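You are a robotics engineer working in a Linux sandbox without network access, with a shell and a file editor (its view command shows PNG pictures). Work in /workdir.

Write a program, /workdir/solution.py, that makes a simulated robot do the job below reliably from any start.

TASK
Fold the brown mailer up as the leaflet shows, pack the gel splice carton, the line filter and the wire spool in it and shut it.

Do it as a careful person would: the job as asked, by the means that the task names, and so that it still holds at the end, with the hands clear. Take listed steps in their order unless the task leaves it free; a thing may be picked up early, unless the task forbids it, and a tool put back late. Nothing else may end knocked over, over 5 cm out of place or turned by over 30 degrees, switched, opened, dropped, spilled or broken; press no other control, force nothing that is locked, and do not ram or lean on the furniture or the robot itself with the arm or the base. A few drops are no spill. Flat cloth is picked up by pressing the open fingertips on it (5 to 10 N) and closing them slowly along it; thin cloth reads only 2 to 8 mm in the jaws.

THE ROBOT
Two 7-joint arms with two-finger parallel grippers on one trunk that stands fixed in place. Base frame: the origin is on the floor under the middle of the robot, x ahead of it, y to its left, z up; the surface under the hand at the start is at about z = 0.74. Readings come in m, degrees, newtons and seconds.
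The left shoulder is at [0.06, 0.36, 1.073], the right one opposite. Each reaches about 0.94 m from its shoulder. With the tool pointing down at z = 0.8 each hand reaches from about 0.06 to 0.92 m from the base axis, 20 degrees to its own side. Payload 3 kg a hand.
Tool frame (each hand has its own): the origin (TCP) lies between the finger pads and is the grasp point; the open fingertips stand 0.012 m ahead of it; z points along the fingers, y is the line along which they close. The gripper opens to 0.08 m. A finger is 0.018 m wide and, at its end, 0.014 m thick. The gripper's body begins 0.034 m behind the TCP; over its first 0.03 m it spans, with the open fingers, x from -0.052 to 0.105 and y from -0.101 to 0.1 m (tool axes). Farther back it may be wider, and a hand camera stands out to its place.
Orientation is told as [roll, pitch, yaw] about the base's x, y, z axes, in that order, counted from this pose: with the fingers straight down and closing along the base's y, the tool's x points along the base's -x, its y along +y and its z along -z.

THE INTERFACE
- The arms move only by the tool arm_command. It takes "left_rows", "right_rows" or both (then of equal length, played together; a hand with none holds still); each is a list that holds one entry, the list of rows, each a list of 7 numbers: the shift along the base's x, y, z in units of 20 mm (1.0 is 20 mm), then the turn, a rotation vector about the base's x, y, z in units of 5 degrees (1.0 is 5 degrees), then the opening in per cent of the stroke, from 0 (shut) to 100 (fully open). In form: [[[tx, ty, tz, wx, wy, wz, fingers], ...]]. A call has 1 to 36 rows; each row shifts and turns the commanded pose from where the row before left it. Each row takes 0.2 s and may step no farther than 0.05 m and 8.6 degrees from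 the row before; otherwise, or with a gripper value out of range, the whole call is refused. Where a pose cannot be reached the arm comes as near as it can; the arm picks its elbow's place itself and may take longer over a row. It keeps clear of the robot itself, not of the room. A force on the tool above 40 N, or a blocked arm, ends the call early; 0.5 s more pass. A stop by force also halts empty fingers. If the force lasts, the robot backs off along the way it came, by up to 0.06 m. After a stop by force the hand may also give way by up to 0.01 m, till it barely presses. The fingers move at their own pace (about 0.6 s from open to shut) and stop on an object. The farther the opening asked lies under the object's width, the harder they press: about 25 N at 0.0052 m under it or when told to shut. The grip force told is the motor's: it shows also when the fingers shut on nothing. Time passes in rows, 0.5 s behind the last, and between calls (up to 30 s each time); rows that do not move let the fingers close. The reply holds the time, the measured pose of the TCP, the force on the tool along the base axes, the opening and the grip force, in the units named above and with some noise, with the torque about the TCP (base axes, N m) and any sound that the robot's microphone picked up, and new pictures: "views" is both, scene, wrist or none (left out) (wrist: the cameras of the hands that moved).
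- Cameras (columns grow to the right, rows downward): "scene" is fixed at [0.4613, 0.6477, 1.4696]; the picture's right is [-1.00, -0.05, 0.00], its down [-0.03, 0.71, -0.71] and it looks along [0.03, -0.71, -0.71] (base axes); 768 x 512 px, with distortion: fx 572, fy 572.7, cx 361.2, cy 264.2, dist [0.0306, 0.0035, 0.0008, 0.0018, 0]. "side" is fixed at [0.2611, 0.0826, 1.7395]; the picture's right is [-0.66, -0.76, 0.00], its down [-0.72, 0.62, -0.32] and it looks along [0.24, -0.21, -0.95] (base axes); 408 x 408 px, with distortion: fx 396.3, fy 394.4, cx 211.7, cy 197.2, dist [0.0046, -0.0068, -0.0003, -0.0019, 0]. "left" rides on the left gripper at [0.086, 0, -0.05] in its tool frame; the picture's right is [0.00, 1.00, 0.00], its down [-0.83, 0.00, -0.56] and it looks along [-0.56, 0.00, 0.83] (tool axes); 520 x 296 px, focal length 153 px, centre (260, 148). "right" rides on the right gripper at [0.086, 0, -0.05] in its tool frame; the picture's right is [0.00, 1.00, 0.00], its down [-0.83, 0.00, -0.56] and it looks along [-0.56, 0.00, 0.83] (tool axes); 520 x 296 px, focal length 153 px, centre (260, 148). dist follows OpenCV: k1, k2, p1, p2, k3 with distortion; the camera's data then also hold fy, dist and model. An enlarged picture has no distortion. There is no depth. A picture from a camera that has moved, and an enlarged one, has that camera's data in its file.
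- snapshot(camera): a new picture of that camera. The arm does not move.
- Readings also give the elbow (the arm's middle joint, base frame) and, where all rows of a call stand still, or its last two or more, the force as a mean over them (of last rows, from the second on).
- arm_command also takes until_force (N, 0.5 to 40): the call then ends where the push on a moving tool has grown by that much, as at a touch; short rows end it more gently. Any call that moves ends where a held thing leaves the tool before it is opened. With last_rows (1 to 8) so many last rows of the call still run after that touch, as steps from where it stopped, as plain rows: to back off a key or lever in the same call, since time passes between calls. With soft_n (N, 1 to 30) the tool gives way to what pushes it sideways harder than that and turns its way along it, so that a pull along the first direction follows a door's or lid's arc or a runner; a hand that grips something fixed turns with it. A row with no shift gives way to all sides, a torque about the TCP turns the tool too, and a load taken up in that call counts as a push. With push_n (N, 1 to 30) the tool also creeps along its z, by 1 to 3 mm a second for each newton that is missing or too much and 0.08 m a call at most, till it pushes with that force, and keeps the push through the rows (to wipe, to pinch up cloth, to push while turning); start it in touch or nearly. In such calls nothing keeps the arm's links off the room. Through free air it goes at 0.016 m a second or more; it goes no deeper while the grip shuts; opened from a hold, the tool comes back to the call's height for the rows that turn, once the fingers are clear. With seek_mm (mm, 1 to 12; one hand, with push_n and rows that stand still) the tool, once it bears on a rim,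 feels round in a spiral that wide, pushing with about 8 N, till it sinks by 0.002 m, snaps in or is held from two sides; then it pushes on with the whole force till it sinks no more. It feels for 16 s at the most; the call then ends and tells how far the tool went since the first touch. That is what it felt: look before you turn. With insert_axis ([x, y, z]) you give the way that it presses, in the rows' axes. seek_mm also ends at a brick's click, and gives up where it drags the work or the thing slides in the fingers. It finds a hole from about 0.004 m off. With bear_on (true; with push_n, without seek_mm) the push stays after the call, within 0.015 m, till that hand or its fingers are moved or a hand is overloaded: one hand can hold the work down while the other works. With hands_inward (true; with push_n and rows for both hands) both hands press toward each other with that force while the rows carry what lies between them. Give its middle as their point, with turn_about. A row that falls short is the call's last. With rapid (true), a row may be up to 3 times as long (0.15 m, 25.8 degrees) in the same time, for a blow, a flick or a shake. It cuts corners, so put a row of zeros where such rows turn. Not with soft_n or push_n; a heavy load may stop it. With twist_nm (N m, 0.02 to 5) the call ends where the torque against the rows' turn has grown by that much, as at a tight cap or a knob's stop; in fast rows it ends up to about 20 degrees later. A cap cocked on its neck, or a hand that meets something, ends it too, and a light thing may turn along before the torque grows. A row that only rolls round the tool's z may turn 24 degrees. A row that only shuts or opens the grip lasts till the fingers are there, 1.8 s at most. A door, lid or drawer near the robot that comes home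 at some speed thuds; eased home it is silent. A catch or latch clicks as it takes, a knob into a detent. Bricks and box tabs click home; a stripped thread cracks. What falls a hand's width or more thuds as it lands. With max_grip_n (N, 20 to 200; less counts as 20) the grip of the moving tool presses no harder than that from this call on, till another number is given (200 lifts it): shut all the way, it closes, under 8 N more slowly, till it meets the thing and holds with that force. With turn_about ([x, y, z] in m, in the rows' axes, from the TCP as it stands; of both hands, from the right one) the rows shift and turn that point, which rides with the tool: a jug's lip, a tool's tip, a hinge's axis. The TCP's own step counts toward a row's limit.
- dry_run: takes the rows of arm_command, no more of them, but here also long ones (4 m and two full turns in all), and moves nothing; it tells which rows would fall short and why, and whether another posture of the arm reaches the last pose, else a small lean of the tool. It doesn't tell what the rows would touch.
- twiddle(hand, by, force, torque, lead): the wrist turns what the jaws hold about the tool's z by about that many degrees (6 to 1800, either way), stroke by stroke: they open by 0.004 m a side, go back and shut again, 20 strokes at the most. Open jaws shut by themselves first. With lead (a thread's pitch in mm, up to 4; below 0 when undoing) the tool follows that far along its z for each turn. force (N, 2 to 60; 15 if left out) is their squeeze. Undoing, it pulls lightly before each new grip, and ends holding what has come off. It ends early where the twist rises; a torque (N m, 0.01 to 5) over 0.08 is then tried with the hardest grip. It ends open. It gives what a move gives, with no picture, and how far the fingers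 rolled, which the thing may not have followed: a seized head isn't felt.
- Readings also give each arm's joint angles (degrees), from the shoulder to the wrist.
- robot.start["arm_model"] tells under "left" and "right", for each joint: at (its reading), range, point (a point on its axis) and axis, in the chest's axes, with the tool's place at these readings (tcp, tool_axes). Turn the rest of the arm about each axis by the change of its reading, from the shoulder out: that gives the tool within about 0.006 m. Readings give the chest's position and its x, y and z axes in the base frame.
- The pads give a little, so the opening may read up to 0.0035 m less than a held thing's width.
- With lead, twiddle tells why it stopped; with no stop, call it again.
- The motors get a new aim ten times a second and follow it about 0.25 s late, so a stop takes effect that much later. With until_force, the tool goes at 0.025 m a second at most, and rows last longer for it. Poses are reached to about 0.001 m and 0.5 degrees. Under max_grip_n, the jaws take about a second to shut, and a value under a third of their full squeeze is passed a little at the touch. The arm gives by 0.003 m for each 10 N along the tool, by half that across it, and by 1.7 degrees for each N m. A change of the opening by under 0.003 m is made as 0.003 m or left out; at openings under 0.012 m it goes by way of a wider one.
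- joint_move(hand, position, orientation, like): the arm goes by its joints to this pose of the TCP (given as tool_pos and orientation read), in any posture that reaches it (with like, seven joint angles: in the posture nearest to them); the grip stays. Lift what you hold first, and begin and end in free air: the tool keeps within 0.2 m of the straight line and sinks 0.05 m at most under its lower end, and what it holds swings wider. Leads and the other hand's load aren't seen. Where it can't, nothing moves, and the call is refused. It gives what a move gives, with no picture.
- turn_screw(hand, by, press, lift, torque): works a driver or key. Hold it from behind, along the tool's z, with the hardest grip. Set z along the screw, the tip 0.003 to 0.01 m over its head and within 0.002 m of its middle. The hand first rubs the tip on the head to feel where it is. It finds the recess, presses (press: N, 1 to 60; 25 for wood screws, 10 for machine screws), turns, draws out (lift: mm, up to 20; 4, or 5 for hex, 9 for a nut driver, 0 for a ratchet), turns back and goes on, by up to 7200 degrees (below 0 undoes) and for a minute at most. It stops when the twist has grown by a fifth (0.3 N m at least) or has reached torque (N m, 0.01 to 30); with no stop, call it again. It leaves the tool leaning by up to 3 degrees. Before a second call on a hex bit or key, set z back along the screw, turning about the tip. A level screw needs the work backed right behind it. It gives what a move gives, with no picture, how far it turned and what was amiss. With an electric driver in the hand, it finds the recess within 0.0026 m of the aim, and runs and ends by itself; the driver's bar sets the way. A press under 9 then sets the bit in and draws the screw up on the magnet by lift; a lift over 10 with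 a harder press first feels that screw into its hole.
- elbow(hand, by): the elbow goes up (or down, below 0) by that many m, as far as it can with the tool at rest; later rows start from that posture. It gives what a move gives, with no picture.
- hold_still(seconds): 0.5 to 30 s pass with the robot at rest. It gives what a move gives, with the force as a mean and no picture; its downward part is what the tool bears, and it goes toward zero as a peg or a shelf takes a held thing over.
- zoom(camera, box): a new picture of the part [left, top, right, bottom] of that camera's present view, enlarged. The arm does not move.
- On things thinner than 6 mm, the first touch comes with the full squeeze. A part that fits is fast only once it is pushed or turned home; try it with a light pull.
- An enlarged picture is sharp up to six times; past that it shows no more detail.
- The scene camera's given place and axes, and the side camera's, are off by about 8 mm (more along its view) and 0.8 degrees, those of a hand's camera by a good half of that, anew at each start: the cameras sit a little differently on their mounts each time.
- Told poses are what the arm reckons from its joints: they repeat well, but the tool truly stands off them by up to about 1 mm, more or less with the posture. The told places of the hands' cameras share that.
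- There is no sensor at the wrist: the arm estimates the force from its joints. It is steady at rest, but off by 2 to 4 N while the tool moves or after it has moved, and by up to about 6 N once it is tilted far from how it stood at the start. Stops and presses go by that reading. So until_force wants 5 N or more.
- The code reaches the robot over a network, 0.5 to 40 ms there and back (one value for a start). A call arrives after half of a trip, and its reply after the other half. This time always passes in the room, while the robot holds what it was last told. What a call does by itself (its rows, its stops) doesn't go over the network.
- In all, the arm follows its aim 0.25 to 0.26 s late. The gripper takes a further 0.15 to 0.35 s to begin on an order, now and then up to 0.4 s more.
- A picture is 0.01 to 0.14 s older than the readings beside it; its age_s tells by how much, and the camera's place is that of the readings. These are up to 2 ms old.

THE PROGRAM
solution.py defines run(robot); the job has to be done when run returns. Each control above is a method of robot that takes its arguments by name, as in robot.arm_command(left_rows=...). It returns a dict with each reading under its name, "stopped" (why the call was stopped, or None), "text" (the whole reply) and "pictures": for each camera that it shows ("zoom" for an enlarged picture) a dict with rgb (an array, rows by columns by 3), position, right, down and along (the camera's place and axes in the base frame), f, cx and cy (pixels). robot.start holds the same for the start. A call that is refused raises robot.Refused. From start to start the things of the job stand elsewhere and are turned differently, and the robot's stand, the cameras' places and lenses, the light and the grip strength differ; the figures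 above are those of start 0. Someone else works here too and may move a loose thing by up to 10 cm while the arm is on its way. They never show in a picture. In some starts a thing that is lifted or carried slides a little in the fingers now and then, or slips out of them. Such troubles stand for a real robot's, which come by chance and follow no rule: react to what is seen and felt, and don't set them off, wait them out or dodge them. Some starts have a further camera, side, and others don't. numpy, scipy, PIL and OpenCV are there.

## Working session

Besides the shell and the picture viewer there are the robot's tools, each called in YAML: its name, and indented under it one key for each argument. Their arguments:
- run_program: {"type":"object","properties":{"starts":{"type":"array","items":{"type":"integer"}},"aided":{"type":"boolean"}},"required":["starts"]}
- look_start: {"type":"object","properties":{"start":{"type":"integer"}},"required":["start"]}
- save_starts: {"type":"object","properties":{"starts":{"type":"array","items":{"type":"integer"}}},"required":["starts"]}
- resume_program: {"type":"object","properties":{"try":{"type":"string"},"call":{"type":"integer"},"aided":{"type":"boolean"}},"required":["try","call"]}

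Start 0 reads:
time_s: 0.0
left_tool_pos: [0.6022, 0.186, 1.0042]
left_orientation: [0.0, 0.0, 0.1]
left_contact_force: [0.0, 0.0, 0.0]
left_ft_torque: [0.0, 0.0, 0.0]
left_width: 0.0801
left_grasp_force: 0.0
left_joint angles: [11.7, 7.8, 6.3, 119.0, -1.1, 53.2, 18.6]
left_elbow: [0.18, 0.3259, 1.3751]
right_tool_pos: [0.6009, -0.259, 1.0077]
right_orientation: [0.0, 0.0, 0.0]
right_contact_force: [0.0, 0.0, 0.0]
right_ft_torque: [0.0, 0.0, 0.0]
right_width: 0.0801
right_grasp_force: 0.0
right_joint angles: [5.9, 4.4, 4.7, 122.9, -0.4, 52.7, 10.9]
right_elbow: [0.165, -0.342, 1.382]
chest position: [0.0, -0.0001, 1.0731]
chest axes: [[1.0, 0.0004, 0.0], [-0.0004, 1.0, 0.0], [0.0, 0.0, 1.0]]
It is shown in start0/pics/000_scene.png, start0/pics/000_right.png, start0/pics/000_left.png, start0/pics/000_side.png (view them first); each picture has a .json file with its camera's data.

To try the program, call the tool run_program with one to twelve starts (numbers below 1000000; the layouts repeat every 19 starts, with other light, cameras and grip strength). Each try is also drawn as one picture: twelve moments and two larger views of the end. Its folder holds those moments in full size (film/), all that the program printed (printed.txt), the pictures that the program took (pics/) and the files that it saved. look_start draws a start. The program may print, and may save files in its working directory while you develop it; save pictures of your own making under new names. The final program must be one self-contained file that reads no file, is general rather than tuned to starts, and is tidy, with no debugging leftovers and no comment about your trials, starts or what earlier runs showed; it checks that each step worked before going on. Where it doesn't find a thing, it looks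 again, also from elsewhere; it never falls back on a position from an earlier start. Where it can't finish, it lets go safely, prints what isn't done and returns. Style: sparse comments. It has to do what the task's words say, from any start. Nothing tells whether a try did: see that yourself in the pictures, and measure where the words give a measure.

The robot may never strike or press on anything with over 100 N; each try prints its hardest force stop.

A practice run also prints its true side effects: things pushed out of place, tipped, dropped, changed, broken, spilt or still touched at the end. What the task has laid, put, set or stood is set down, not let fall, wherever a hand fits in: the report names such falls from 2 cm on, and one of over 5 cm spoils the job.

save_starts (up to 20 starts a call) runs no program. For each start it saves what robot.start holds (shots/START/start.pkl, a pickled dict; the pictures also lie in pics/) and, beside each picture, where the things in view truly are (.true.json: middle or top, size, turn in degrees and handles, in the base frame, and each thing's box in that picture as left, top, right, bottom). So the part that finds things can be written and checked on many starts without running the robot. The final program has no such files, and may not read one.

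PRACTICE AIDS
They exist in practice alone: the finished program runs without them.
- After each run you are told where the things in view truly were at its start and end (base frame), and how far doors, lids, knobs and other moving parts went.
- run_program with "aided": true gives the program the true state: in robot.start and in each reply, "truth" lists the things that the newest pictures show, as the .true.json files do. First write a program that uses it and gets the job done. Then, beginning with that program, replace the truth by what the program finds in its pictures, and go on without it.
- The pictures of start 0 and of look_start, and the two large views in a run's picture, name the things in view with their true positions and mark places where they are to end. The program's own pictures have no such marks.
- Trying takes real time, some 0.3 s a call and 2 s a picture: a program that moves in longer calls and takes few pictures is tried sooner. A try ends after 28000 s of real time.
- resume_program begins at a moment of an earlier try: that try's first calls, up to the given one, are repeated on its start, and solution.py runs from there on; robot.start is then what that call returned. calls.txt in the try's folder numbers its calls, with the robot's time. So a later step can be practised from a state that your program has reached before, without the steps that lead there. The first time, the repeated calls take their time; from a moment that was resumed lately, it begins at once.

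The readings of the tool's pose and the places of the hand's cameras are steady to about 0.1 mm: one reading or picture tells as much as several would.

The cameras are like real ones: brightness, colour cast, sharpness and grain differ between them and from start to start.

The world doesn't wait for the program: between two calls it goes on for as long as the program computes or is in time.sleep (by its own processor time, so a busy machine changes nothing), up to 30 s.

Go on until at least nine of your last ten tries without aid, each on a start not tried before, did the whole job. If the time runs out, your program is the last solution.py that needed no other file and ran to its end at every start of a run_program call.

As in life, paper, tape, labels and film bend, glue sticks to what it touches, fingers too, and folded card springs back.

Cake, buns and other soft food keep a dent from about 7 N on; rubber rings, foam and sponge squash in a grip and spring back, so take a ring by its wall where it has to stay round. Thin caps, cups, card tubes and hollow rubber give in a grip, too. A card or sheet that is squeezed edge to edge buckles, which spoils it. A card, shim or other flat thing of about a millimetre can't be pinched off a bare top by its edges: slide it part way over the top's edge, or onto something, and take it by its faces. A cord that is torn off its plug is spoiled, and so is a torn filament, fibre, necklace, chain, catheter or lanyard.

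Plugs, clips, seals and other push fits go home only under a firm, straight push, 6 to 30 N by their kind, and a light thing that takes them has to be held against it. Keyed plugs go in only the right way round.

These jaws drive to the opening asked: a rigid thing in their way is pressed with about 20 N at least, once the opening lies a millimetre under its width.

```bash
cd /workdir; ls -laR . | head -50; cat start0/pics/*.json; nproc; free -g; python3 -V
```

```text
.:
total 16
drwxr-xr-x  4 agent agent 4096 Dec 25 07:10 .
drwxr-xr-x 22 root  root  4096 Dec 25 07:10 ..
drwxr-xr-x  2 agent agent 4096 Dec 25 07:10 pics
drwxr-xr-x  3 agent agent 4096 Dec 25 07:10 start0

./pics:
total 8
drwxr-xr-x 2 agent agent 4096 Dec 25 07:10 .
drwxr-xr-x 4 agent agent 4096 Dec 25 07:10 ..

./start0:
total 12
drwxr-xr-x 3 agent agent 4096 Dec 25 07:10 .
drwxr-xr-x 4 agent agent 4096 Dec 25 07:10 ..
drwxr-xr-x 2 agent agent 4096 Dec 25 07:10 pics

./start0/pics:
total 1308
drwxr-xr-x 2 agent agent   4096 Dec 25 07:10 .
drwxr-xr-x 3 agent agent   4096 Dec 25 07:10 ..
-rw-r--r-- 1 agent agent    194 Jan  1  1970 000_left.json
-rw-r--r-- 1 agent agent 253387 Jan  1  1970 000_left.png
-rw-r--r-- 1 agent agent    195 Jan  1  1970 000_right.json
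-rw-r--r-- 1 agent agent 249972 Jan  1  1970 000_right.png
-rw-r--r-- 1 agent agent    276 Jan  1  1970 000_scene.json
-rw-r--r-- 1 agent agent 543988 Jan  1  1970 000_scene.png
-rw-r--r-- 1 agent agent    278 Jan  1  1970 000_side.json
-rw-r--r-- 1 agent agent 261611 Jan  1  1970 000_side.png
{"position": [0.516, 0.1867, 1.0539], "right": [-0.0008, 1.0, 0.0001], "down": [0.8263, 0.0006, 0.5633], "along": [0.5633, 0.0006, -0.8263], "f": 153.2, "cx": 260.0, "cy": 148.0, "age_s": 0.112}{"position": [0.5138, -0.2579, 1.0582], "right": [-0.0008, 1.0, 0.0006], "down": [0.8261, 0.0002, 0.5634], "along": [0.5634, 0.001, -0.8261], "f": 153.2, "cx": 260.0, "cy": 148.0, "age_s": 0.127}{"position": [0.4613, 0.6477, 1.4696], "right": [-0.9988, -0.0488, 0.0], "down": [-0.0345, 0.7067, -0.7066], "along": [0.0344, -0.7058, -0.7076], "f": 572.0, "cx": 361.2, "cy": 264.2, "fy": 572.7, "dist": [0.0306, 0.0035, 0.0008, 0.0018, 0], "model": "radial", "age_s": 0.131}{"position": [0.2611, 0.0826, 1.7395], "right": [-0.6553, -0.7554, 0.0], "down": [-0.7154, 0.6206, -0.321], "along": [0.2425, -0.2103, -0.9471], "f": 396.3, "cx": 211.7, "cy": 197.2, "fy": 394.4, "dist": [0.0046, -0.0068, -0.0003, -0.0019, 0], "model": "radial", "age_s": 0.113}2
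               total        used        free      shared  buff/cache   available
Mem:               3           0           3           0           0           3
Swap:              0           0           0
Python 3.13.15
```

View /workdir/start0/pics/000_scene.png

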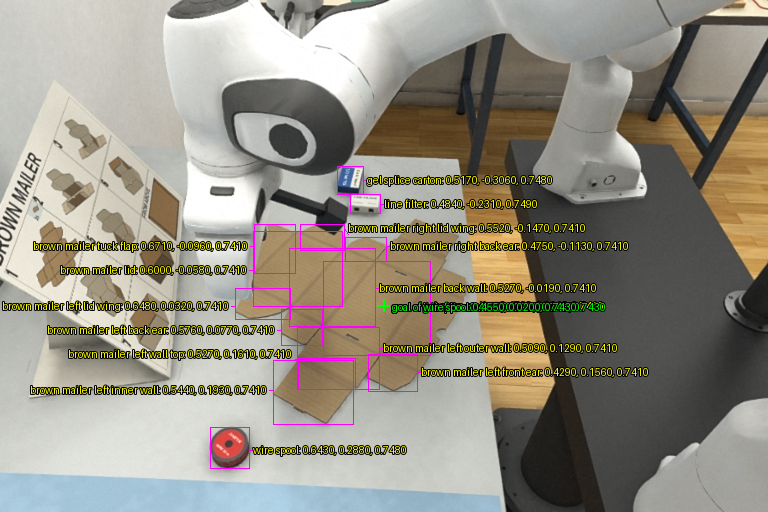

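View /workdir/start0/pics/000_right.png

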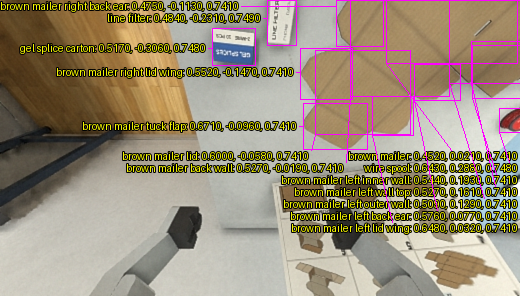

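View /workdir/start0/pics/000_left.png

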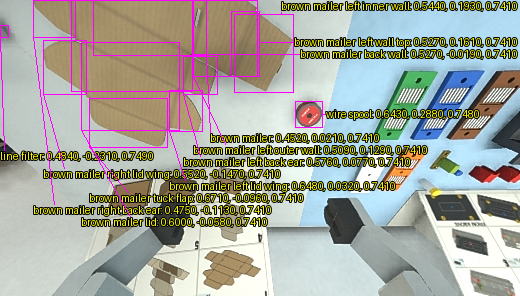

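View /workdir/start0/pics/000_side.png

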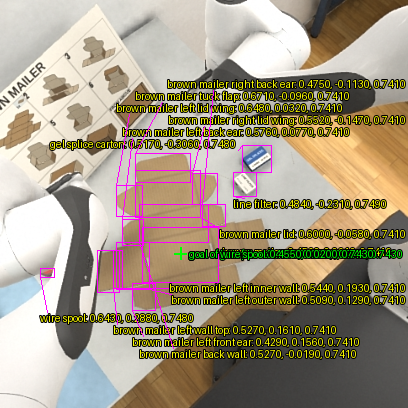

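save_starts:
  starts: [0,1,2,3,4,5,6,7,8,9,10,11,12,13,14,15,16,17,18]

```text
shots/0: start.pkl, pics/000_scene.true.json, pics/000_right.true.json, pics/000_left.true.json, pics/000_side.true.json
shots/1: start.pkl, pics/000_scene.true.json, pics/000_right.true.json, pics/000_left.true.json, pics/000_side.true.json
shots/2: start.pkl, pics/000_scene.true.json, pics/000_right.true.json, pics/000_left.true.json, pics/000_side.true.json
shots/3: start.pkl, pics/000_scene.true.json, pics/000_right.true.json, pics/000_left.true.json, pics/000_side.true.json
shots/4: start.pkl, pics/000_scene.true.json, pics/000_right.true.json, pics/000_left.true.json, pics/000_side.true.json
shots/5: start.pkl, pics/000_scene.true.json, pics/000_right.true.json, pics/000_left.true.json, pics/000_side.true.json
shots/6: start.pkl, pics/000_scene.true.json, pics/000_right.true.json, pics/000_left.true.json, pics/000_side.true.json
shots/7: start.pkl, pics/000_scene.true.json, pics/000_right.true.json, pics/000_left.true.json, pics/000_side.true.json
shots/8: start.pkl, pics/000_scene.true.json, pics/000_right.true.json, pics/000_left.true.json, pics/000_side.true.json
shots/9: start.pkl, pics/000_scene.true.json, pics/000_right.true.json, pics/000_left.true.json, pics/000_side.true.json
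shots/10: start.pkl, pics/000_scene.true.json, pics/000_right.true.json, pics/000_left.true.json, pics/000_side.true.json
shots/11: start.pkl, pics/000_scene.true.json, pics/000_right.true.json, pics/000_left.true.json, pics/000_side.true.json
shots/12: start.pkl, pics/000_scene.true.json, pics/000_right.true.json, pics/000_left.true.json, pics/000_side.true.json
shots/13: start.pkl, pics/000_scene.true.json, pics/000_right.true.json, pics/000_left.true.json, pics/000_side.true.json
shots/14: start.pkl, pics/000_scene.true.json, pics/000_right.true.json, pics/000_left.true.json, pics/000_side.true.json
shots/15: start.pkl, pics/000_scene.true.json, pics/000_right.true.json, pics/000_left.true.json, pics/000_side.true.json
shots/16: start.pkl, pics/000_scene.true.json, pics/000_right.true.json, pics/000_left.true.json, pics/000_side.true.json
shots/17: start.pkl, pics/000_scene.true.json, pics/000_right.true.json, pics/000_left.true.json, pics/000_side.true.json
shots/18: start.pkl, pics/000_scene.true.json, pics/000_right.true.json, pics/000_left.true.json, pics/000_side.true.json
```

```bash
cd /workdir; ls shots/0 shots/0/pics; python3 -c "
import json,pickle
for c in ['scene','right','left','side']:
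    d=json.load(open(f'shots/0/pics/000_{c}.true.json'))
    print(c,type(d))
    for t in (d if isinstance(d,list) else d.items()): print('  ',t)
s=pickle.load(open('shots/0/start.pkl','rb'))
for k,v in s.items():
    if k!='pictures': print(k,v)
"; pip list 2>/dev/null
```

```text
shots/0:
pics
start.pkl

shots/0/pics:
000_left.json
000_left.png
000_left.true.json
000_right.json
000_right.png
000_right.true.json
000_scene.json
000_scene.png
000_scene.true.json
000_side.json
000_side.png
000_side.true.json
scene <class 'dict'>
   ('time_s', 0.0)
   ('things', [{'name': 'brown mailer', 'centre': [0.452, 0.021, 0.741], 'size': [0.176, 0.103, 0.003], 'yaw': -118.0, 'tilt': 0, 'foot_top_z': [0.74, 0.743], 'box': [323, 261, 430, 355]}, {'name': 'gel splice carton', 'centre': [0.517, -0.306, 0.748], 'size': [0.066, 0.044, 0.017], 'yaw': -95.0, 'tilt': 0, 'foot_top_z': [0.74, 0.757], 'box': [337, 166, 363, 194]}, {'name': 'brown mailer inside', 'top': [0.455, 0.02, 0.743], 'size': [0.132, 0.076], 'yaw': -118.0}, {'name': 'line filter', 'centre': [0.484, -0.231, 0.749], 'size': [0.056, 0.036, 0.018], 'yaw': 176.0, 'tilt': 0, 'foot_top_z': [0.74, 0.758], 'box': [350, 194, 380, 213]}, {'name': 'wire spool', 'centre': [0.643, 0.288, 0.748], 'size': [0.05, 0.05, 0.017], 'yaw': 145.0, 'tilt': 0, 'foot_top_z': [0.74, 0.757], 'box': [210, 427, 249, 468]}, {'name': 'brown mailer left inner wall', 'centre': [0.544, 0.193, 0.741], 'handles': [[0.556, 0.216, 0.741]], 'moves': 'turns', 'axis': [0.88, -0.47, 0.0], 'pivot': [0.528, 0.164, 0.741], 'now': -0.0, 'shut_open': [90.0, 0.0], 'box': [273, 360, 353, 424]}, {'name': 'brown mailer left wall top', 'centre': [0.527, 0.161, 0.741], 'moves': 'turns', 'axis': [0.88, -0.47, 0.0], 'pivot': [0.525, 0.158, 0.741], 'now': -0.0, 'shut_open': [90.0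, 0.0], 'box': [298, 358, 355, 389]}, {'name': 'brown mailer left outer wall', 'centre': [0.509, 0.129, 0.741], 'moves': 'turns', 'axis': [0.88, -0.47, 0.0], 'pivot': [0.494, 0.099, 0.741], 'now': -0.0, 'shut_open': [90.0, 0.0], 'box': [297, 327, 379, 389]}, {'name': 'brown mailer left back ear', 'centre': [0.576, 0.077, 0.741], 'handles': [[0.581, 0.093, 0.741]], 'moves': 'turns', 'axis': [0.88, -0.47, 0.0], 'pivot': [0.568, 0.056, 0.741], 'now': 0.0, 'shut_open': [90.0, 0.0], 'box': [281, 309, 322, 345]}, {'name': 'brown mailer right lid wing', 'centre': [0.552, -0.147, 0.741], 'handles': [[0.548, -0.174, 0.741]], 'moves': 'turns', 'axis': [-0.88, 0.47, 0.0], 'pivot': [0.562, -0.125, 0.741], 'now': 0.0, 'shut_open': [90.0, 0.0], 'box': [300, 224, 344, 250]}, {'name': 'brown mailer left lid wing', 'centre': [0.648, 0.032, 0.741], 'handles': [[0.668, 0.05, 0.741]], 'moves': 'turns', 'axis': [0.88, -0.47, 0.0], 'pivot': [0.635, 0.011, 0.741], 'now': 0.0, 'shut_open': [90.0, 0.0], 'box': [235, 288, 290, 319]}, {'name': 'brown mailer left front ear', 'centre': [0.429, 0.156, 0.741], 'handles': [[0.44, 0.169, 0.741]], 'moves': 'turns', 'axis': [0.88, -0.47, 0.0], 'pivot': [0.416, 0.137, 0.741], 'now': -0.0, 'shut_open': [90.0, 0.0], 'box': [368, 354, 417, 391]}, {'name': 'brown mailer tuck flap', 'centre': [0.671, -0.096, 0.741], 'handles': [[0.69, -0.106, 0.741]], 'moves': 'turns', 'axis': [-0.47, -0.88, 0.0], 'pivot': [0.644, -0.082, 0.741], 'now': -0.0, 'shut_open': [90.0, 0.0], 'box': [254, 224, 295, 273]}, {'name': 'brown mailer right back ear', 'centre': [0.475, -0.113, 0.741], 'handles': [[0.463, -0.126, 0.741]], 'moves': 'turns', 'axis': [-0.88, 0.47, 0.0], 'pivot': [0.487, -0.094, 0.741], 'now': 0.0, 'shut_open': [90.0, 0.0], 'box': [345, 237, 386, 261]}, {'name': 'brown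 mailer lid', 'centre': [0.6, -0.058, 0.741], 'moves': 'turns', 'axis': [-0.47, -0.88, 0.0], 'pivot': [0.556, -0.035, 0.741], 'now': -0.0, 'shut_open': [90.0, 0.0], 'box': [253, 231, 342, 306]}, {'name': 'brown mailer back wall', 'centre': [0.527, -0.019, 0.741], 'moves': 'turns', 'axis': [-0.47, -0.88, 0.0], 'pivot': [0.497, -0.003, 0.741], 'now': -0.0, 'shut_open': [90.0, 0.0], 'box': [289, 248, 375, 326]}])
right <class 'dict'>
   ('time_s', 0.0)
   ('things', [{'name': 'brown mailer', 'centre': [0.452, 0.021, 0.741], 'size': [0.176, 0.103, 0.003], 'yaw': -118.0, 'tilt': 0, 'foot_top_z': [0.74, 0.743], 'box': [386, 0, 517, 63]}, {'name': 'gel splice carton', 'centre': [0.517, -0.306, 0.748], 'size': [0.066, 0.044, 0.017], 'yaw': -95.0, 'tilt': 0, 'foot_top_z': [0.74, 0.757], 'box': [212, 28, 255, 65]}, {'name': 'brown mailer inside', 'top': [0.455, 0.02, 0.743], 'size': [0.132, 0.076], 'yaw': -118.0}, {'name': 'line filter', 'centre': [0.484, -0.231, 0.749], 'size': [0.056, 0.036, 0.018], 'yaw': 176.0, 'tilt': 0, 'foot_top_z': [0.74, 0.758], 'box': [267, 0, 296, 45]}, {'name': 'wire spool', 'centre': [0.643, 0.288, 0.748], 'size': [0.05, 0.05, 0.017], 'yaw': 145.0, 'tilt': 0, 'foot_top_z': [0.74, 0.757], 'box': [499, 108, 520, 132]}, {'name': 'brown mailer left inner wall', 'centre': [0.544, 0.193, 0.741], 'handles': [[0.556, 0.216, 0.741]], 'moves': 'turns', 'axis': [0.88, -0.47, 0.0], 'pivot': [0.528, 0.164, 0.741], 'now': -0.0, 'shut_open': [90.0, 0.0], 'box': [472, 45, 520, 98]}, {'name': 'brown mailer left wall top', 'centre': [0.527, 0.161, 0.741], 'moves': 'turns', 'axis': [0.88, -0.47, 0.0], 'pivot': [0.525, 0.158, 0.741], 'now': -0.0, 'shut_open': [90.0, 0.0], 'box': [471, 41, 520, 83]}, {'name': 'brown mailer left outer wall', 'centre': [0.509, 0.129, 0.741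], 'moves': 'turns', 'axis': [0.88, -0.47, 0.0], 'pivot': [0.494, 0.099, 0.741], 'now': -0.0, 'shut_open': [90.0, 0.0], 'box': [449, 0, 520, 83]}, {'name': 'brown mailer left back ear', 'centre': [0.576, 0.077, 0.741], 'handles': [[0.581, 0.093, 0.741]], 'moves': 'turns', 'axis': [0.88, -0.47, 0.0], 'pivot': [0.568, 0.056, 0.741], 'now': 0.0, 'shut_open': [90.0, 0.0], 'box': [414, 64, 460, 100]}, {'name': 'brown mailer right lid wing', 'centre': [0.552, -0.147, 0.741], 'handles': [[0.548, -0.174, 0.741]], 'moves': 'turns', 'axis': [-0.88, 0.47, 0.0], 'pivot': [0.562, -0.125, 0.741], 'now': 0.0, 'shut_open': [90.0, 0.0], 'box': [300, 48, 352, 99]}, {'name': 'brown mailer left lid wing', 'centre': [0.648, 0.032, 0.741], 'handles': [[0.668, 0.05, 0.741]], 'moves': 'turns', 'axis': [0.88, -0.47, 0.0], 'pivot': [0.635, 0.011, 0.741], 'now': 0.0, 'shut_open': [90.0, 0.0], 'box': [372, 96, 413, 135]}, {'name': 'brown mailer left front ear', 'centre': [0.429, 0.156, 0.741], 'handles': [[0.44, 0.169, 0.741]], 'moves': 'turns', 'axis': [0.88, -0.47, 0.0], 'pivot': [0.416, 0.137, 0.741], 'now': -0.0, 'shut_open': [90.0, 0.0]}, {'name': 'brown mailer tuck flap', 'centre': [0.671, -0.096, 0.741], 'handles': [[0.69, -0.106, 0.741]], 'moves': 'turns', 'axis': [-0.47, -0.88, 0.0], 'pivot': [0.644, -0.082, 0.741], 'now': -0.0, 'shut_open': [90.0, 0.0], 'box': [303, 103, 367, 149]}, {'name': 'brown mailer right back ear', 'centre': [0.475, -0.113, 0.741], 'handles': [[0.463, -0.126, 0.741]], 'moves': 'turns', 'axis': [-0.88, 0.47, 0.0], 'pivot': [0.487, -0.094, 0.741], 'now': 0.0, 'shut_open': [90.0, 0.0], 'box': [336, 0, 383, 46]}, {'name': 'brown mailer lid', 'centre': [0.6, -0.058, 0.741], 'moves': 'turns', 'axis': [-0.47, -0.88, 0.0], 'pivot': [0.556, -0.035, 0.741], 'now': -0.0, 'shut_open':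 [90.0, 0.0], 'box': [315, 50, 410, 134]}, {'name': 'brown mailer back wall', 'centre': [0.527, -0.019, 0.741], 'moves': 'turns', 'axis': [-0.47, -0.88, 0.0], 'pivot': [0.497, -0.003, 0.741], 'now': -0.0, 'shut_open': [90.0, 0.0], 'box': [350, 0, 449, 96]}])
left <class 'dict'>
   ('time_s', 0.0)
   ('things', [{'name': 'brown mailer', 'centre': [0.452, 0.021, 0.741], 'size': [0.176, 0.103, 0.003], 'yaw': -118.0, 'tilt': 0, 'foot_top_z': [0.74, 0.743], 'box': [93, 0, 206, 55]}, {'name': 'gel splice carton', 'centre': [0.517, -0.306, 0.748], 'size': [0.066, 0.044, 0.017], 'yaw': -95.0, 'tilt': 0, 'foot_top_z': [0.74, 0.757]}, {'name': 'brown mailer inside', 'top': [0.455, 0.02, 0.743], 'size': [0.132, 0.076], 'yaw': -118.0}, {'name': 'line filter', 'centre': [0.484, -0.231, 0.749], 'size': [0.056, 0.036, 0.018], 'yaw': 176.0, 'tilt': 0, 'foot_top_z': [0.74, 0.758], 'box': [0, 25, 8, 37]}, {'name': 'wire spool', 'centre': [0.643, 0.288, 0.748], 'size': [0.05, 0.05, 0.017], 'yaw': 145.0, 'tilt': 0, 'foot_top_z': [0.74, 0.757], 'box': [295, 101, 322, 127]}, {'name': 'brown mailer left inner wall', 'centre': [0.544, 0.193, 0.741], 'handles': [[0.556, 0.216, 0.741]], 'moves': 'turns', 'axis': [0.88, -0.47, 0.0], 'pivot': [0.528, 0.164, 0.741], 'now': -0.0, 'shut_open': [90.0, 0.0], 'box': [234, 14, 293, 92]}, {'name': 'brown mailer left wall top', 'centre': [0.527, 0.161, 0.741], 'moves': 'turns', 'axis': [0.88, -0.47, 0.0], 'pivot': [0.525, 0.158, 0.741], 'now': -0.0, 'shut_open': [90.0, 0.0], 'box': [231, 11, 259, 76]}, {'name': 'brown mailer left outer wall', 'centre': [0.509, 0.129, 0.741], 'moves': 'turns', 'axis': [0.88, -0.47, 0.0], 'pivot': [0.494, 0.099, 0.741], 'now': -0.0, 'shut_open': [90.0, 0.0], 'box': [193, 0, 257, 76]}, {'name': 'brown mailer left back ear', 'centre':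 [0.576, 0.077, 0.741], 'handles': [[0.581, 0.093, 0.741]], 'moves': 'turns', 'axis': [0.88, -0.47, 0.0], 'pivot': [0.568, 0.056, 0.741], 'now': 0.0, 'shut_open': [90.0, 0.0], 'box': [183, 56, 217, 94]}, {'name': 'brown mailer right lid wing', 'centre': [0.552, -0.147, 0.741], 'handles': [[0.548, -0.174, 0.741]], 'moves': 'turns', 'axis': [-0.88, 0.47, 0.0], 'pivot': [0.562, -0.125, 0.741], 'now': 0.0, 'shut_open': [90.0, 0.0], 'box': [43, 40, 86, 94]}, {'name': 'brown mailer left lid wing', 'centre': [0.648, 0.032, 0.741], 'handles': [[0.668, 0.05, 0.741]], 'moves': 'turns', 'axis': [0.88, -0.47, 0.0], 'pivot': [0.635, 0.011, 0.741], 'now': 0.0, 'shut_open': [90.0, 0.0], 'box': [169, 90, 202, 131]}, {'name': 'brown mailer left front ear', 'centre': [0.429, 0.156, 0.741], 'handles': [[0.44, 0.169, 0.741]], 'moves': 'turns', 'axis': [0.88, -0.47, 0.0], 'pivot': [0.416, 0.137, 0.741], 'now': -0.0, 'shut_open': [90.0, 0.0]}, {'name': 'brown mailer tuck flap', 'centre': [0.671, -0.096, 0.741], 'handles': [[0.69, -0.106, 0.741]], 'moves': 'turns', 'axis': [-0.47, -0.88, 0.0], 'pivot': [0.644, -0.082, 0.741], 'now': -0.0, 'shut_open': [90.0, 0.0], 'box': [89, 98, 167, 147]}, {'name': 'brown mailer right back ear', 'centre': [0.475, -0.113, 0.741], 'handles': [[0.463, -0.126, 0.741]], 'moves': 'turns', 'axis': [-0.88, 0.47, 0.0], 'pivot': [0.487, -0.094, 0.741], 'now': 0.0, 'shut_open': [90.0, 0.0], 'box': [33, 0, 75, 37]}, {'name': 'brown mailer lid', 'centre': [0.6, -0.058, 0.741], 'moves': 'turns', 'axis': [-0.47, -0.88, 0.0], 'pivot': [0.556, -0.035, 0.741], 'now': -0.0, 'shut_open': [90.0, 0.0], 'box': [81, 42, 179, 130]}, {'name': 'brown mailer back wall', 'centre': [0.527, -0.019, 0.741], 'moves': 'turns', 'axis': [-0.47, -0.88, 0.0], 'pivot': [0.497, -0.003, 0.741], 'now':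 -0.0, 'shut_open': [90.0, 0.0], 'box': [71, 0, 192, 91]}])
side <class 'dict'>
   ('time_s', 0.0)
   ('things', [{'name': 'brown mailer', 'centre': [0.452, 0.021, 0.741], 'size': [0.176, 0.103, 0.003], 'yaw': -118.0, 'tilt': 0, 'foot_top_z': [0.74, 0.743], 'box': [142, 227, 218, 282]}, {'name': 'gel splice carton', 'centre': [0.517, -0.306, 0.748], 'size': [0.066, 0.044, 0.017], 'yaw': -95.0, 'tilt': 0, 'foot_top_z': [0.74, 0.757], 'box': [242, 145, 271, 172]}, {'name': 'brown mailer inside', 'top': [0.455, 0.02, 0.743], 'size': [0.132, 0.076], 'yaw': -118.0}, {'name': 'line filter', 'centre': [0.484, -0.231, 0.749], 'size': [0.056, 0.036, 0.018], 'yaw': 176.0, 'tilt': 0, 'foot_top_z': [0.74, 0.758], 'box': [233, 172, 256, 196]}, {'name': 'wire spool', 'centre': [0.643, 0.288, 0.748], 'size': [0.05, 0.05, 0.017], 'yaw': 145.0, 'tilt': 0, 'foot_top_z': [0.74, 0.757], 'box': [40, 268, 54, 277]}, {'name': 'brown mailer left inner wall', 'centre': [0.544, 0.193, 0.741], 'handles': [[0.556, 0.216, 0.741]], 'moves': 'turns', 'axis': [0.88, -0.47, 0.0], 'pivot': [0.528, 0.164, 0.741], 'now': -0.0, 'shut_open': [90.0, 0.0], 'box': [97, 250, 119, 292]}, {'name': 'brown mailer left wall top', 'centre': [0.527, 0.161, 0.741], 'moves': 'turns', 'axis': [0.88, -0.47, 0.0], 'pivot': [0.525, 0.158, 0.741], 'now': -0.0, 'shut_open': [90.0, 0.0], 'box': [113, 250, 122, 288]}, {'name': 'brown mailer left outer wall', 'centre': [0.509, 0.129, 0.741], 'moves': 'turns', 'axis': [0.88, -0.47, 0.0], 'pivot': [0.494, 0.099, 0.741], 'now': -0.0, 'shut_open': [90.0, 0.0], 'box': [116, 242, 149, 289]}, {'name': 'brown mailer left back ear', 'centre': [0.576, 0.077, 0.741], 'handles': [[0.581, 0.093, 0.741]], 'moves': 'turns', 'axis': [0.88, -0.47, 0.0], 'pivot': [0.568, 0.056, 0.741], 'now': 0.0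, 'shut_open': [90.0, 0.0], 'box': [122, 219, 143, 245]}, {'name': 'brown mailer right lid wing', 'centre': [0.552, -0.147, 0.741], 'handles': [[0.548, -0.174, 0.741]], 'moves': 'turns', 'axis': [-0.88, 0.47, 0.0], 'pivot': [0.562, -0.125, 0.741], 'now': 0.0, 'shut_open': [90.0, 0.0], 'box': [192, 173, 217, 204]}, {'name': 'brown mailer left lid wing', 'centre': [0.648, 0.032, 0.741], 'handles': [[0.668, 0.05, 0.741]], 'moves': 'turns', 'axis': [0.88, -0.47, 0.0], 'pivot': [0.635, 0.011, 0.741], 'now': 0.0, 'shut_open': [90.0, 0.0], 'box': [116, 185, 142, 216]}, {'name': 'brown mailer left front ear', 'centre': [0.429, 0.156, 0.741], 'handles': [[0.44, 0.169, 0.741]], 'moves': 'turns', 'axis': [0.88, -0.47, 0.0], 'pivot': [0.416, 0.137, 0.741], 'now': -0.0, 'shut_open': [90.0, 0.0], 'box': [132, 283, 155, 310]}, {'name': 'brown mailer tuck flap', 'centre': [0.671, -0.096, 0.741], 'handles': [[0.69, -0.106, 0.741]], 'moves': 'turns', 'axis': [-0.47, -0.88, 0.0], 'pivot': [0.644, -0.082, 0.741], 'now': -0.0, 'shut_open': [90.0, 0.0], 'box': [135, 153, 190, 182]}, {'name': 'brown mailer right back ear', 'centre': [0.475, -0.113, 0.741], 'handles': [[0.463, -0.126, 0.741]], 'moves': 'turns', 'axis': [-0.88, 0.47, 0.0], 'pivot': [0.487, -0.094, 0.741], 'now': 0.0, 'shut_open': [90.0, 0.0], 'box': [202, 204, 225, 226]}, {'name': 'brown mailer lid', 'centre': [0.6, -0.058, 0.741], 'moves': 'turns', 'axis': [-0.47, -0.88, 0.0], 'pivot': [0.556, -0.035, 0.741], 'now': -0.0, 'shut_open': [90.0, 0.0], 'box': [135, 170, 200, 217]}, {'name': 'brown mailer back wall', 'centre': [0.527, -0.019, 0.741], 'moves': 'turns', 'axis': [-0.47, -0.88, 0.0], 'pivot': [0.497, -0.003, 0.741], 'now': -0.0, 'shut_open': [90.0, 0.0], 'box': [139, 204, 208, 242]}])
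stopped None
text time_s: 0.0
left_tool_pos: [0.6022, 0.186, 1.0042]
left_orientation: [0.0, 0.0, 0.1]
left_contact_force: [0.0, 0.0, 0.0]
left_ft_torque: [0.0, 0.0, 0.0]
left_width: 0.0801
left_grasp_force: 0.0
left_joint angles: [11.7, 7.8, 6.3, 119.0, -1.1, 53.2, 18.6]
left_elbow: [0.18, 0.3259, 1.3751]
right_tool_pos: [0.6009, -0.259, 1.0077]
right_orientation: [0.0, 0.0, 0.0]
right_contact_force: [0.0, 0.0, 0.0]
right_ft_torque: [0.0, 0.0, 0.0]
right_width: 0.0801
right_grasp_force: 0.0
right_joint angles: [5.9, 4.4, 4.7, 122.9, -0.4, 52.7, 10.9]
right_elbow: [0.165, -0.342, 1.382]
chest position: [0.0, -0.0001, 1.0731]
chest axes: [[1.0, 0.0004, 0.0], [-0.0004, 1.0, 0.0], [0.0, 0.0, 1.0]]
time_s 0.0
left_tool_pos [0.6022, 0.186, 1.0042]
left_orientation [0.0, 0.0, 0.1]
left_contact_force [0.0, 0.0, 0.0]
left_ft_torque [0.0, 0.0, 0.0]
left_width 0.0801
left_grasp_force 0.0
left_joint angles [11.7, 7.8, 6.3, 119.0, -1.1, 53.2, 18.6]
left_elbow [0.18, 0.3259, 1.3751]
right_tool_pos [0.6009, -0.259, 1.0077]
right_orientation [0.0, 0.0, 0.0]
right_contact_force [0.0, 0.0, 0.0]
right_ft_torque [0.0, 0.0, 0.0]
right_width 0.0801
right_grasp_force 0.0
right_joint angles [5.9, 4.4, 4.7, 122.9, -0.4, 52.7, 10.9]
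right_elbow [0.165, -0.342, 1.382]
chest position [0.0, -0.0001, 1.0731]
chest axes [[1.0, 0.0004, 0.0], [-0.0004, 1.0, 0.0], [0.0, 0.0, 1.0]]
arm_model {'left': {'at': [11.68, 7.81, 6.3, 119.0, -1.06, 53.23, 18.6], 'range': [[-164.0, 164.0], [-99.0, 99.0], [-164.0, 164.0], [6.0, 174.0], [-164.0, 164.0], [-33.0, 179.0], [-209.0, 119.0]], 'point': [[0.06, 0.36, 0.0], [0.06, 0.36, 0.0], [0.1021, 0.3513, 0.3131], [0.1798, 0.326, 0.3019], [0.5187, 0.2138, 0.1382], [0.5187, 0.2138, 0.1382], [0.6021, 0.1857, 0.0312]], 'axis': [[0.0, 0.0, -1.0], [0.2025, 0.9793, 0.0], [-0.1331, 0.0275, -0.9907], [0.3078, 0.9513, -0.0149], [-0.7594, 0.2551, 0.5985], [0.3183, 0.948, -0.0001], [-0.0001, 0.0001, 1.0]], 'slides': [False, False, False, False, False, False, False], 'tcp': [0.6021, 0.1857, -0.0688], 'tool_axes': [[-1.0, -0.0006, -0.0001], [-0.0006, 1.0, -0.0001], [0.0001, -0.0001, -1.0]]}, 'right': {'at': [5.88, 4.42, 4.74, 122.91, -0.45, 52.65, 10.86], 'range': [[-164.0, 164.0], [-99.0, 99.0], [-164.0, 164.0], [6.0, 174.0], [-164.0, 164.0], [-33.0, 179.0], [-209.0, 119.0]], 'point': [[0.06, -0.36, 0.0], [0.06, -0.36, 0.0], [0.0842, -0.3575, 0.3151], [0.1651, -0.3423, 0.3087], [0.5142, -0.2758, 0.1415], [0.5142, -0.2758, 0.1415], [0.6007, -0.2592, 0.0346]], 'axis': [[0.0, 0.0, 1.0], [-0.1024, 0.9947, 0.0], [0.0767, 0.0079, 0.997], [-0.1841, 0.9829, 0.0064], [0.781, 0.1502, -0.6062], [-0.1888, 0.982, 0.0001], [0.0005, 0.0002, -1.0]], 'slides': [False, False, False, False, False, False, False], 'tcp': [0.6007, -0.2592, -0.0654], 'tool_axes': [[-1.0, -0.0003, -0.0005], [-0.0003, 1.0, 0.0002], [0.0005, 0.0002, -1.0]]}}
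```

View /workdir/shots/0/pics/000_scene.png

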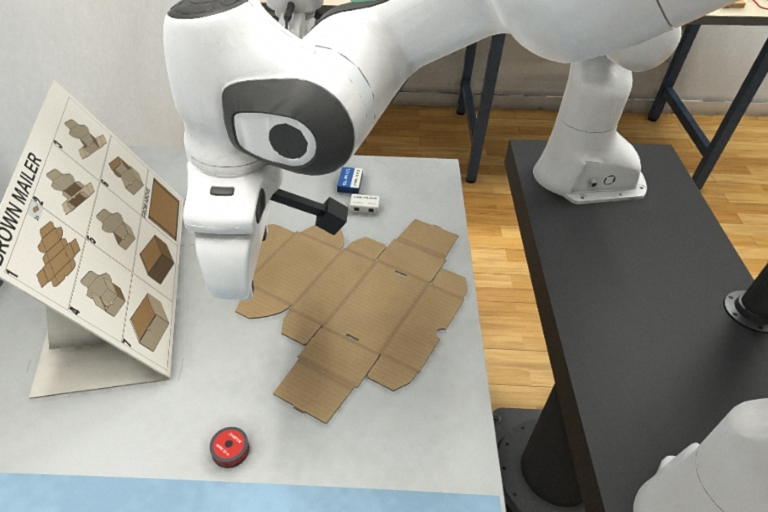

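```bash
cd /workdir; mkdir -p dev out; python3 -c "
import json,pickle,cv2,numpy as np
ims=[cv2.putText(cv2.resize(cv2.imread(f'shots/{i}/pics/000_scene.png'),(576,384),interpolation=cv2.INTER_AREA),str(i),(5,30),0,1,(0,0,255),2) for i in range(19)]
ims.append(ims[0]*0)
cv2.imwrite('out/a.png',np.vstack([np.hstack(ims[r*3:r*3+3]) for r in range(3)]))
ims+=[ims[-1]]*2
cv2.imwrite('out/b.png',np.vstack([np.hstack(ims[9+r*3:9+r*3+3]) for r in range(4)]))
import glob
for i in range(19):
    T={}
    for f in glob.glob(f'shots/{i}/pics/*.true.json'):
        for t in json.load(open(f))['things']: T[t['name']]=t
    s=pickle.load(open(f'shots/{i}/start.pkl','rb'))
    print(i, s['left_tool_pos'],s['right_tool_pos'],s['chest position'],list(s['pictures']), s['pictures']['scene']['position'])
    for n,t in T.items():
        if 'size' in t: print('    ',n,t.get('centre',t.get('top')),t['size'],t['yaw'])
"
```

```text
0 [0.6022, 0.186, 1.0042] [0.6009, -0.259, 1.0077] [0.0, -0.0001, 1.0731] ['scene', 'right', 'left', 'side'] [0.4613 0.6477 1.4696]
     brown mailer [0.452, 0.021, 0.741] [0.176, 0.103, 0.003] -118.0
     gel splice carton [0.517, -0.306, 0.748] [0.066, 0.044, 0.017] -95.0
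     brown mailer inside [0.455, 0.02, 0.743] [0.132, 0.076] -118.0
     line filter [0.484, -0.231, 0.749] [0.056, 0.036, 0.018] 176.0
     wire spool [0.643, 0.288, 0.748] [0.05, 0.05, 0.017] 145.0
1 [0.5509, 0.1883, 0.9732] [0.5487, -0.2176, 0.9922] [-0.0001, 0.0, 1.073] ['scene', 'right', 'left', 'side'] [ 0.3467 -0.7562  1.3349]
     brown mailer [0.363, 0.025, 0.741] [0.176, 0.103, 0.003] -101.0
     gel splice carton [0.444, -0.267, 0.748] [0.066, 0.044, 0.017] 155.0
     brown mailer inside [0.367, 0.024, 0.743] [0.132, 0.076] -101.0
     line filter [0.573, -0.212, 0.749] [0.056, 0.036, 0.018] 142.0
     wire spool [0.49, 0.294, 0.748] [0.05, 0.05, 0.017] -80.0
2 [0.4982, 0.1638, 1.0747] [0.5952, -0.3167, 0.9986] [0.0, -0.0001, 1.0728] ['scene', 'right', 'left', 'side'] [ 0.1389 -1.3623  1.807 ]
     brown mailer [0.677, -0.007, 0.741] [0.176, 0.103, 0.003] 77.0
     gel splice carton [0.495, -0.335, 0.748] [0.066, 0.044, 0.017] -173.0
     brown mailer inside [0.673, -0.006, 0.743] [0.132, 0.076] 77.0
     line filter [0.489, -0.259, 0.749] [0.056, 0.036, 0.018] 50.0
     wire spool [0.593, 0.19, 0.748] [0.05, 0.05, 0.017] 37.0
3 [0.478, 0.0831, 1.0451] [0.4305, -0.3298, 1.032] [0.0001, -0.0, 1.0731] ['scene', 'right', 'left', 'side'] [0.4164 0.5985 1.473 ]
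     brown mailer [0.496, -0.047, 0.741] [0.176, 0.103, 0.003] 129.0
     gel splice carton [0.542, -0.302, 0.748] [0.066, 0.044, 0.017] -42.0
     brown mailer inside [0.493, -0.05, 0.743] [0.132, 0.076] 129.0
     line filter [0.393, -0.323, 0.749] [0.056, 0.036, 0.018] 117.0
     wire spool [0.645, 0.257, 0.748] [0.05, 0.05, 0.017] -103.0
4 [0.6552, 0.2354, 1.0374] [0.5551, -0.3752, 1.0221] [-0.0, 0.0, 1.0731] ['scene', 'right', 'left', 'side'] [0.185  0.6445 1.3375]
     brown mailer [0.464, 0.012, 0.741] [0.176, 0.103, 0.003] -88.0
     gel splice carton [0.421, -0.313, 0.748] [0.066, 0.044, 0.017] -17.0
     brown mailer inside [0.468, 0.012, 0.743] [0.132, 0.076] -88.0
     line filter [0.62, -0.296, 0.749] [0.056, 0.036, 0.018] -141.0
     wire spool [0.692, 0.205, 0.748] [0.05, 0.05, 0.017] -13.0
     leaflet [0.918, 0.078, 0.873] [0.42, 0.193, 0.265] -87.0
     splice tray [0.685, 0.475, 0.745] [0.14, 0.054, 0.01] -1.0
5 [0.5624, 0.2083, 1.0771] [0.5012, -0.2506, 1.0218] [0.0001, 0.0001, 1.073] ['scene', 'right', 'left', 'side'] [0.5146 0.6325 1.4713]
     brown mailer [0.467, -0.009, 0.741] [0.176, 0.103, 0.003] -51.0
     gel splice carton [0.449, -0.29, 0.748] [0.066, 0.044, 0.017] -176.0
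     brown mailer inside [0.47, -0.007, 0.743] [0.132, 0.076] -51.0
     line filter [0.585, -0.267, 0.749] [0.056, 0.036, 0.018] -26.0
     wire spool [0.791, 0.243, 0.748] [0.05, 0.05, 0.017] 53.0
6 [0.4918, 0.2147, 1.03] [0.5094, -0.2301, 1.0769] [0.0001, 0.0001, 1.0729] ['scene', 'right', 'left', 'side'] [0.4778 0.7514 1.3585]
     brown mailer [0.552, 0.057, 0.741] [0.176, 0.103, 0.003] 109.0
     gel splice carton [0.379, -0.243, 0.748] [0.066, 0.044, 0.017] -127.0
     brown mailer inside [0.549, 0.056, 0.743] [0.132, 0.076] 109.0
     line filter [0.649, -0.231, 0.749] [0.056, 0.036, 0.018] 94.0
     wire spool [0.682, 0.26, 0.748] [0.05, 0.05, 0.017] -74.0
7 [0.5609, 0.3724, 1.0061] [0.5549, -0.1286, 1.0687] [-0.0001, 0.0001, 1.073] ['scene', 'right', 'left', 'side'] [ 0.4026 -0.6244  1.4235]
     brown mailer [0.491, 0.126, 0.741] [0.176, 0.103, 0.003] -83.0
     gel splice carton [0.481, -0.224, 0.748] [0.066, 0.044, 0.017] 7.0
     brown mailer inside [0.495, 0.127, 0.743] [0.132, 0.076] -83.0
     line filter [0.631, -0.098, 0.749] [0.056, 0.036, 0.018] 33.0
     wire spool [0.671, 0.369, 0.748] [0.05, 0.05, 0.017] -129.0
     splice tray [0.685, 0.575, 0.745] [0.14, 0.054, 0.01] -1.0
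8 [0.456, 0.2378, 1.0764] [0.5373, -0.2938, 1.0673] [-0.0001, -0.0, 1.073] ['scene', 'right', 'left', 'side'] [0.1162 0.7971 1.7659]
     brown mailer [0.446, 0.049, 0.741] [0.176, 0.103, 0.003] -92.0
     gel splice carton [0.581, -0.149, 0.748] [0.066, 0.044, 0.017] -104.0
     brown mailer inside [0.45, 0.049, 0.743] [0.132, 0.076] -92.0
     line filter [0.361, -0.244, 0.749] [0.056, 0.036, 0.018] 73.0
     wire spool [0.724, 0.237, 0.748] [0.05, 0.05, 0.017] -102.0
9 [0.6518, 0.2069, 1.0258] [0.4913, -0.3254, 1.0273] [-0.0002, -0.0, 1.073] ['scene', 'right', 'left', 'side'] [ 0.8637 -0.3793  1.5314]
     brown mailer [0.379, -0.017, 0.741] [0.176, 0.103, 0.003] -76.0
     gel splice carton [0.587, -0.202, 0.748] [0.066, 0.044, 0.017] 178.0
     brown mailer inside [0.383, -0.016, 0.743] [0.132, 0.076] -76.0
     line filter [0.429, -0.332, 0.749] [0.056, 0.036, 0.018] -144.0
     wire spool [0.601, 0.184, 0.748] [0.05, 0.05, 0.017] -34.0
     leaflet [0.821, -0.032, 0.873] [0.42, 0.193, 0.265] -87.0
10 [0.5451, 0.3492, 1.0277] [0.6607, -0.2204, 0.9886] [-0.0, -0.0001, 1.073] ['scene', 'right', 'left', 'side'] [ 0.955  -0.193   1.6119]
     brown mailer [0.421, 0.092, 0.741] [0.176, 0.103, 0.003] -62.0
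     gel splice carton [0.367, -0.145, 0.748] [0.066, 0.044, 0.017] 25.0
     brown mailer inside [0.424, 0.094, 0.743] [0.132, 0.076] -62.0
     line filter [0.559, -0.144, 0.749] [0.056, 0.036, 0.018] 36.0
     wire spool [0.703, 0.313, 0.748] [0.05, 0.05, 0.017] 7.0
11 [0.4054, 0.0598, 1.0762] [0.4668, -0.4257, 1.0708] [-0.0, -0.0, 1.0729] ['scene', 'right', 'left', 'side'] [0.1664 0.5715 1.3227]
     brown mailer [0.38, -0.103, 0.741] [0.176, 0.103, 0.003] -72.0
     gel splice carton [0.611, -0.259, 0.748] [0.066, 0.044, 0.017] -18.0
     brown mailer inside [0.384, -0.102, 0.743] [0.132, 0.076] -72.0
     line filter [0.416, -0.4, 0.749] [0.056, 0.036, 0.018] -45.0
     wire spool [0.492, 0.223, 0.748] [0.05, 0.05, 0.017] 154.0
12 [0.5764, 0.2266, 0.9879] [0.5662, -0.2192, 1.0764] [0.0001, -0.0001, 1.0731] ['scene', 'right', 'left', 'side'] [ 0.7718 -0.555   1.524 ]
     brown mailer [0.554, 0.042, 0.741] [0.176, 0.103, 0.003] 148.0
     gel splice carton [0.696, -0.29, 0.748] [0.066, 0.044, 0.017] 11.0
     brown mailer inside [0.552, 0.039, 0.743] [0.132, 0.076] 148.0
     line filter [0.555, -0.294, 0.749] [0.056, 0.036, 0.018] 88.0
     wire spool [0.606, 0.26, 0.748] [0.05, 0.05, 0.017] -86.0
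13 [0.5617, 0.1885, 1.0086] [0.6148, -0.2753, 0.9852] [0.0001, -0.0001, 1.0729] ['scene', 'right', 'left', 'side'] [ 0.1976 -0.6751  1.4953]
     brown mailer [0.418, 0.014, 0.741] [0.176, 0.103, 0.003] -123.0
     gel splice carton [0.407, -0.345, 0.748] [0.066, 0.044, 0.017] 72.0
     brown mailer inside [0.422, 0.012, 0.743] [0.132, 0.076] -123.0
     line filter [0.496, -0.265, 0.749] [0.056, 0.036, 0.018] 28.0
     wire spool [0.519, 0.321, 0.748] [0.05, 0.05, 0.017] 153.0
     leaflet [0.804, -0.035, 0.873] [0.42, 0.193, 0.265] -82.0
14 [0.6739, 0.1699, 1.0419] [0.5544, -0.2793, 1.0705] [-0.0, -0.0001, 1.073] ['scene', 'right', 'left', 'side'] [0.2545 0.6222 1.4562]
     brown mailer [0.374, -0.009, 0.741] [0.176, 0.103, 0.003] -117.0
     gel splice carton [0.594, -0.246, 0.748] [0.066, 0.044, 0.017] -158.0
     brown mailer inside [0.378, -0.011, 0.743] [0.132, 0.076] -117.0
     line filter [0.365, -0.26, 0.749] [0.056, 0.036, 0.018] -3.0
     wire spool [0.487, 0.262, 0.748] [0.05, 0.05, 0.017] -69.0
     leaflet [0.789, 0.082, 0.873] [0.42, 0.193, 0.265] -85.0
15 [0.5823, 0.2376, 0.9837] [0.5908, -0.2285, 0.9779] [0.0001, 0.0001, 1.0727] ['scene', 'right', 'left', 'side'] [ 0.1703 -1.0152  1.5334]
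     brown mailer [0.395, 0.077, 0.741] [0.176, 0.103, 0.003] -111.0
     gel splice carton [0.376, -0.209, 0.748] [0.066, 0.044, 0.017] -162.0
     brown mailer inside [0.398, 0.076, 0.743] [0.132, 0.076] -111.0
     line filter [0.497, -0.186, 0.749] [0.056, 0.036, 0.018] 131.0
     wire spool [0.569, 0.371, 0.748] [0.05, 0.05, 0.017] -2.0
16 [0.5373, 0.4062, 0.9934] [0.6174, -0.146, 1.0515] [-0.0002, -0.0001, 1.073] ['scene', 'right', 'left', 'side'] [ 0.2588 -0.5346  1.4067]
     brown mailer [0.371, 0.151, 0.741] [0.176, 0.103, 0.003] -97.0
     gel splice carton [0.404, -0.166, 0.748] [0.066, 0.044, 0.017] 101.0
     brown mailer inside [0.375, 0.151, 0.743] [0.132, 0.076] -97.0
     line filter [0.595, -0.056, 0.749] [0.056, 0.036, 0.018] 125.0
     wire spool [0.582, 0.331, 0.748] [0.05, 0.05, 0.017] -114.0
     splice tray [0.585, 0.66, 0.745] [0.14, 0.054, 0.01] 2.0
     tray lid [0.76, 0.575, 0.752] [0.14, 0.054, 0.004] 0.0
17 [0.5124, 0.2104, 0.9759] [0.5257, -0.2834, 1.0756] [-0.0001, -0.0, 1.0731] ['scene', 'right', 'left', 'side'] [ 0.9395 -0.3696  1.628 ]
     brown mailer [0.42, 0.002, 0.741] [0.176, 0.103, 0.003] -65.0
     gel splice carton [0.418, -0.287, 0.748] [0.066, 0.044, 0.017] -90.0
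     brown mailer inside [0.424, 0.004, 0.743] [0.132, 0.076] -65.0
     line filter [0.346, -0.206, 0.749] [0.056, 0.036, 0.018] -74.0
     wire spool [0.622, 0.276, 0.748] [0.05, 0.05, 0.017] 34.0
18 [0.5766, 0.3774, 0.977] [0.6644, -0.1929, 1.0795] [-0.0001, 0.0, 1.073] ['scene', 'right', 'left', 'side'] [0.3498 0.9889 1.7085]
     brown mailer [0.384, 0.106, 0.741] [0.176, 0.103, 0.003] -97.0
     gel splice carton [0.369, -0.262, 0.748] [0.066, 0.044, 0.017] -102.0
     brown mailer inside [0.388, 0.106, 0.743] [0.132, 0.076] -97.0
     line filter [0.594, -0.185, 0.749] [0.056, 0.036, 0.018] 12.0
     wire spool [0.503, 0.354, 0.748] [0.05, 0.05, 0.017] 136.0
     splice tray [0.635, 0.66, 0.745] [0.14, 0.054, 0.01] 2.0
     tray lid [0.81, 0.575, 0.752] [0.14, 0.054, 0.004] 0.0
```

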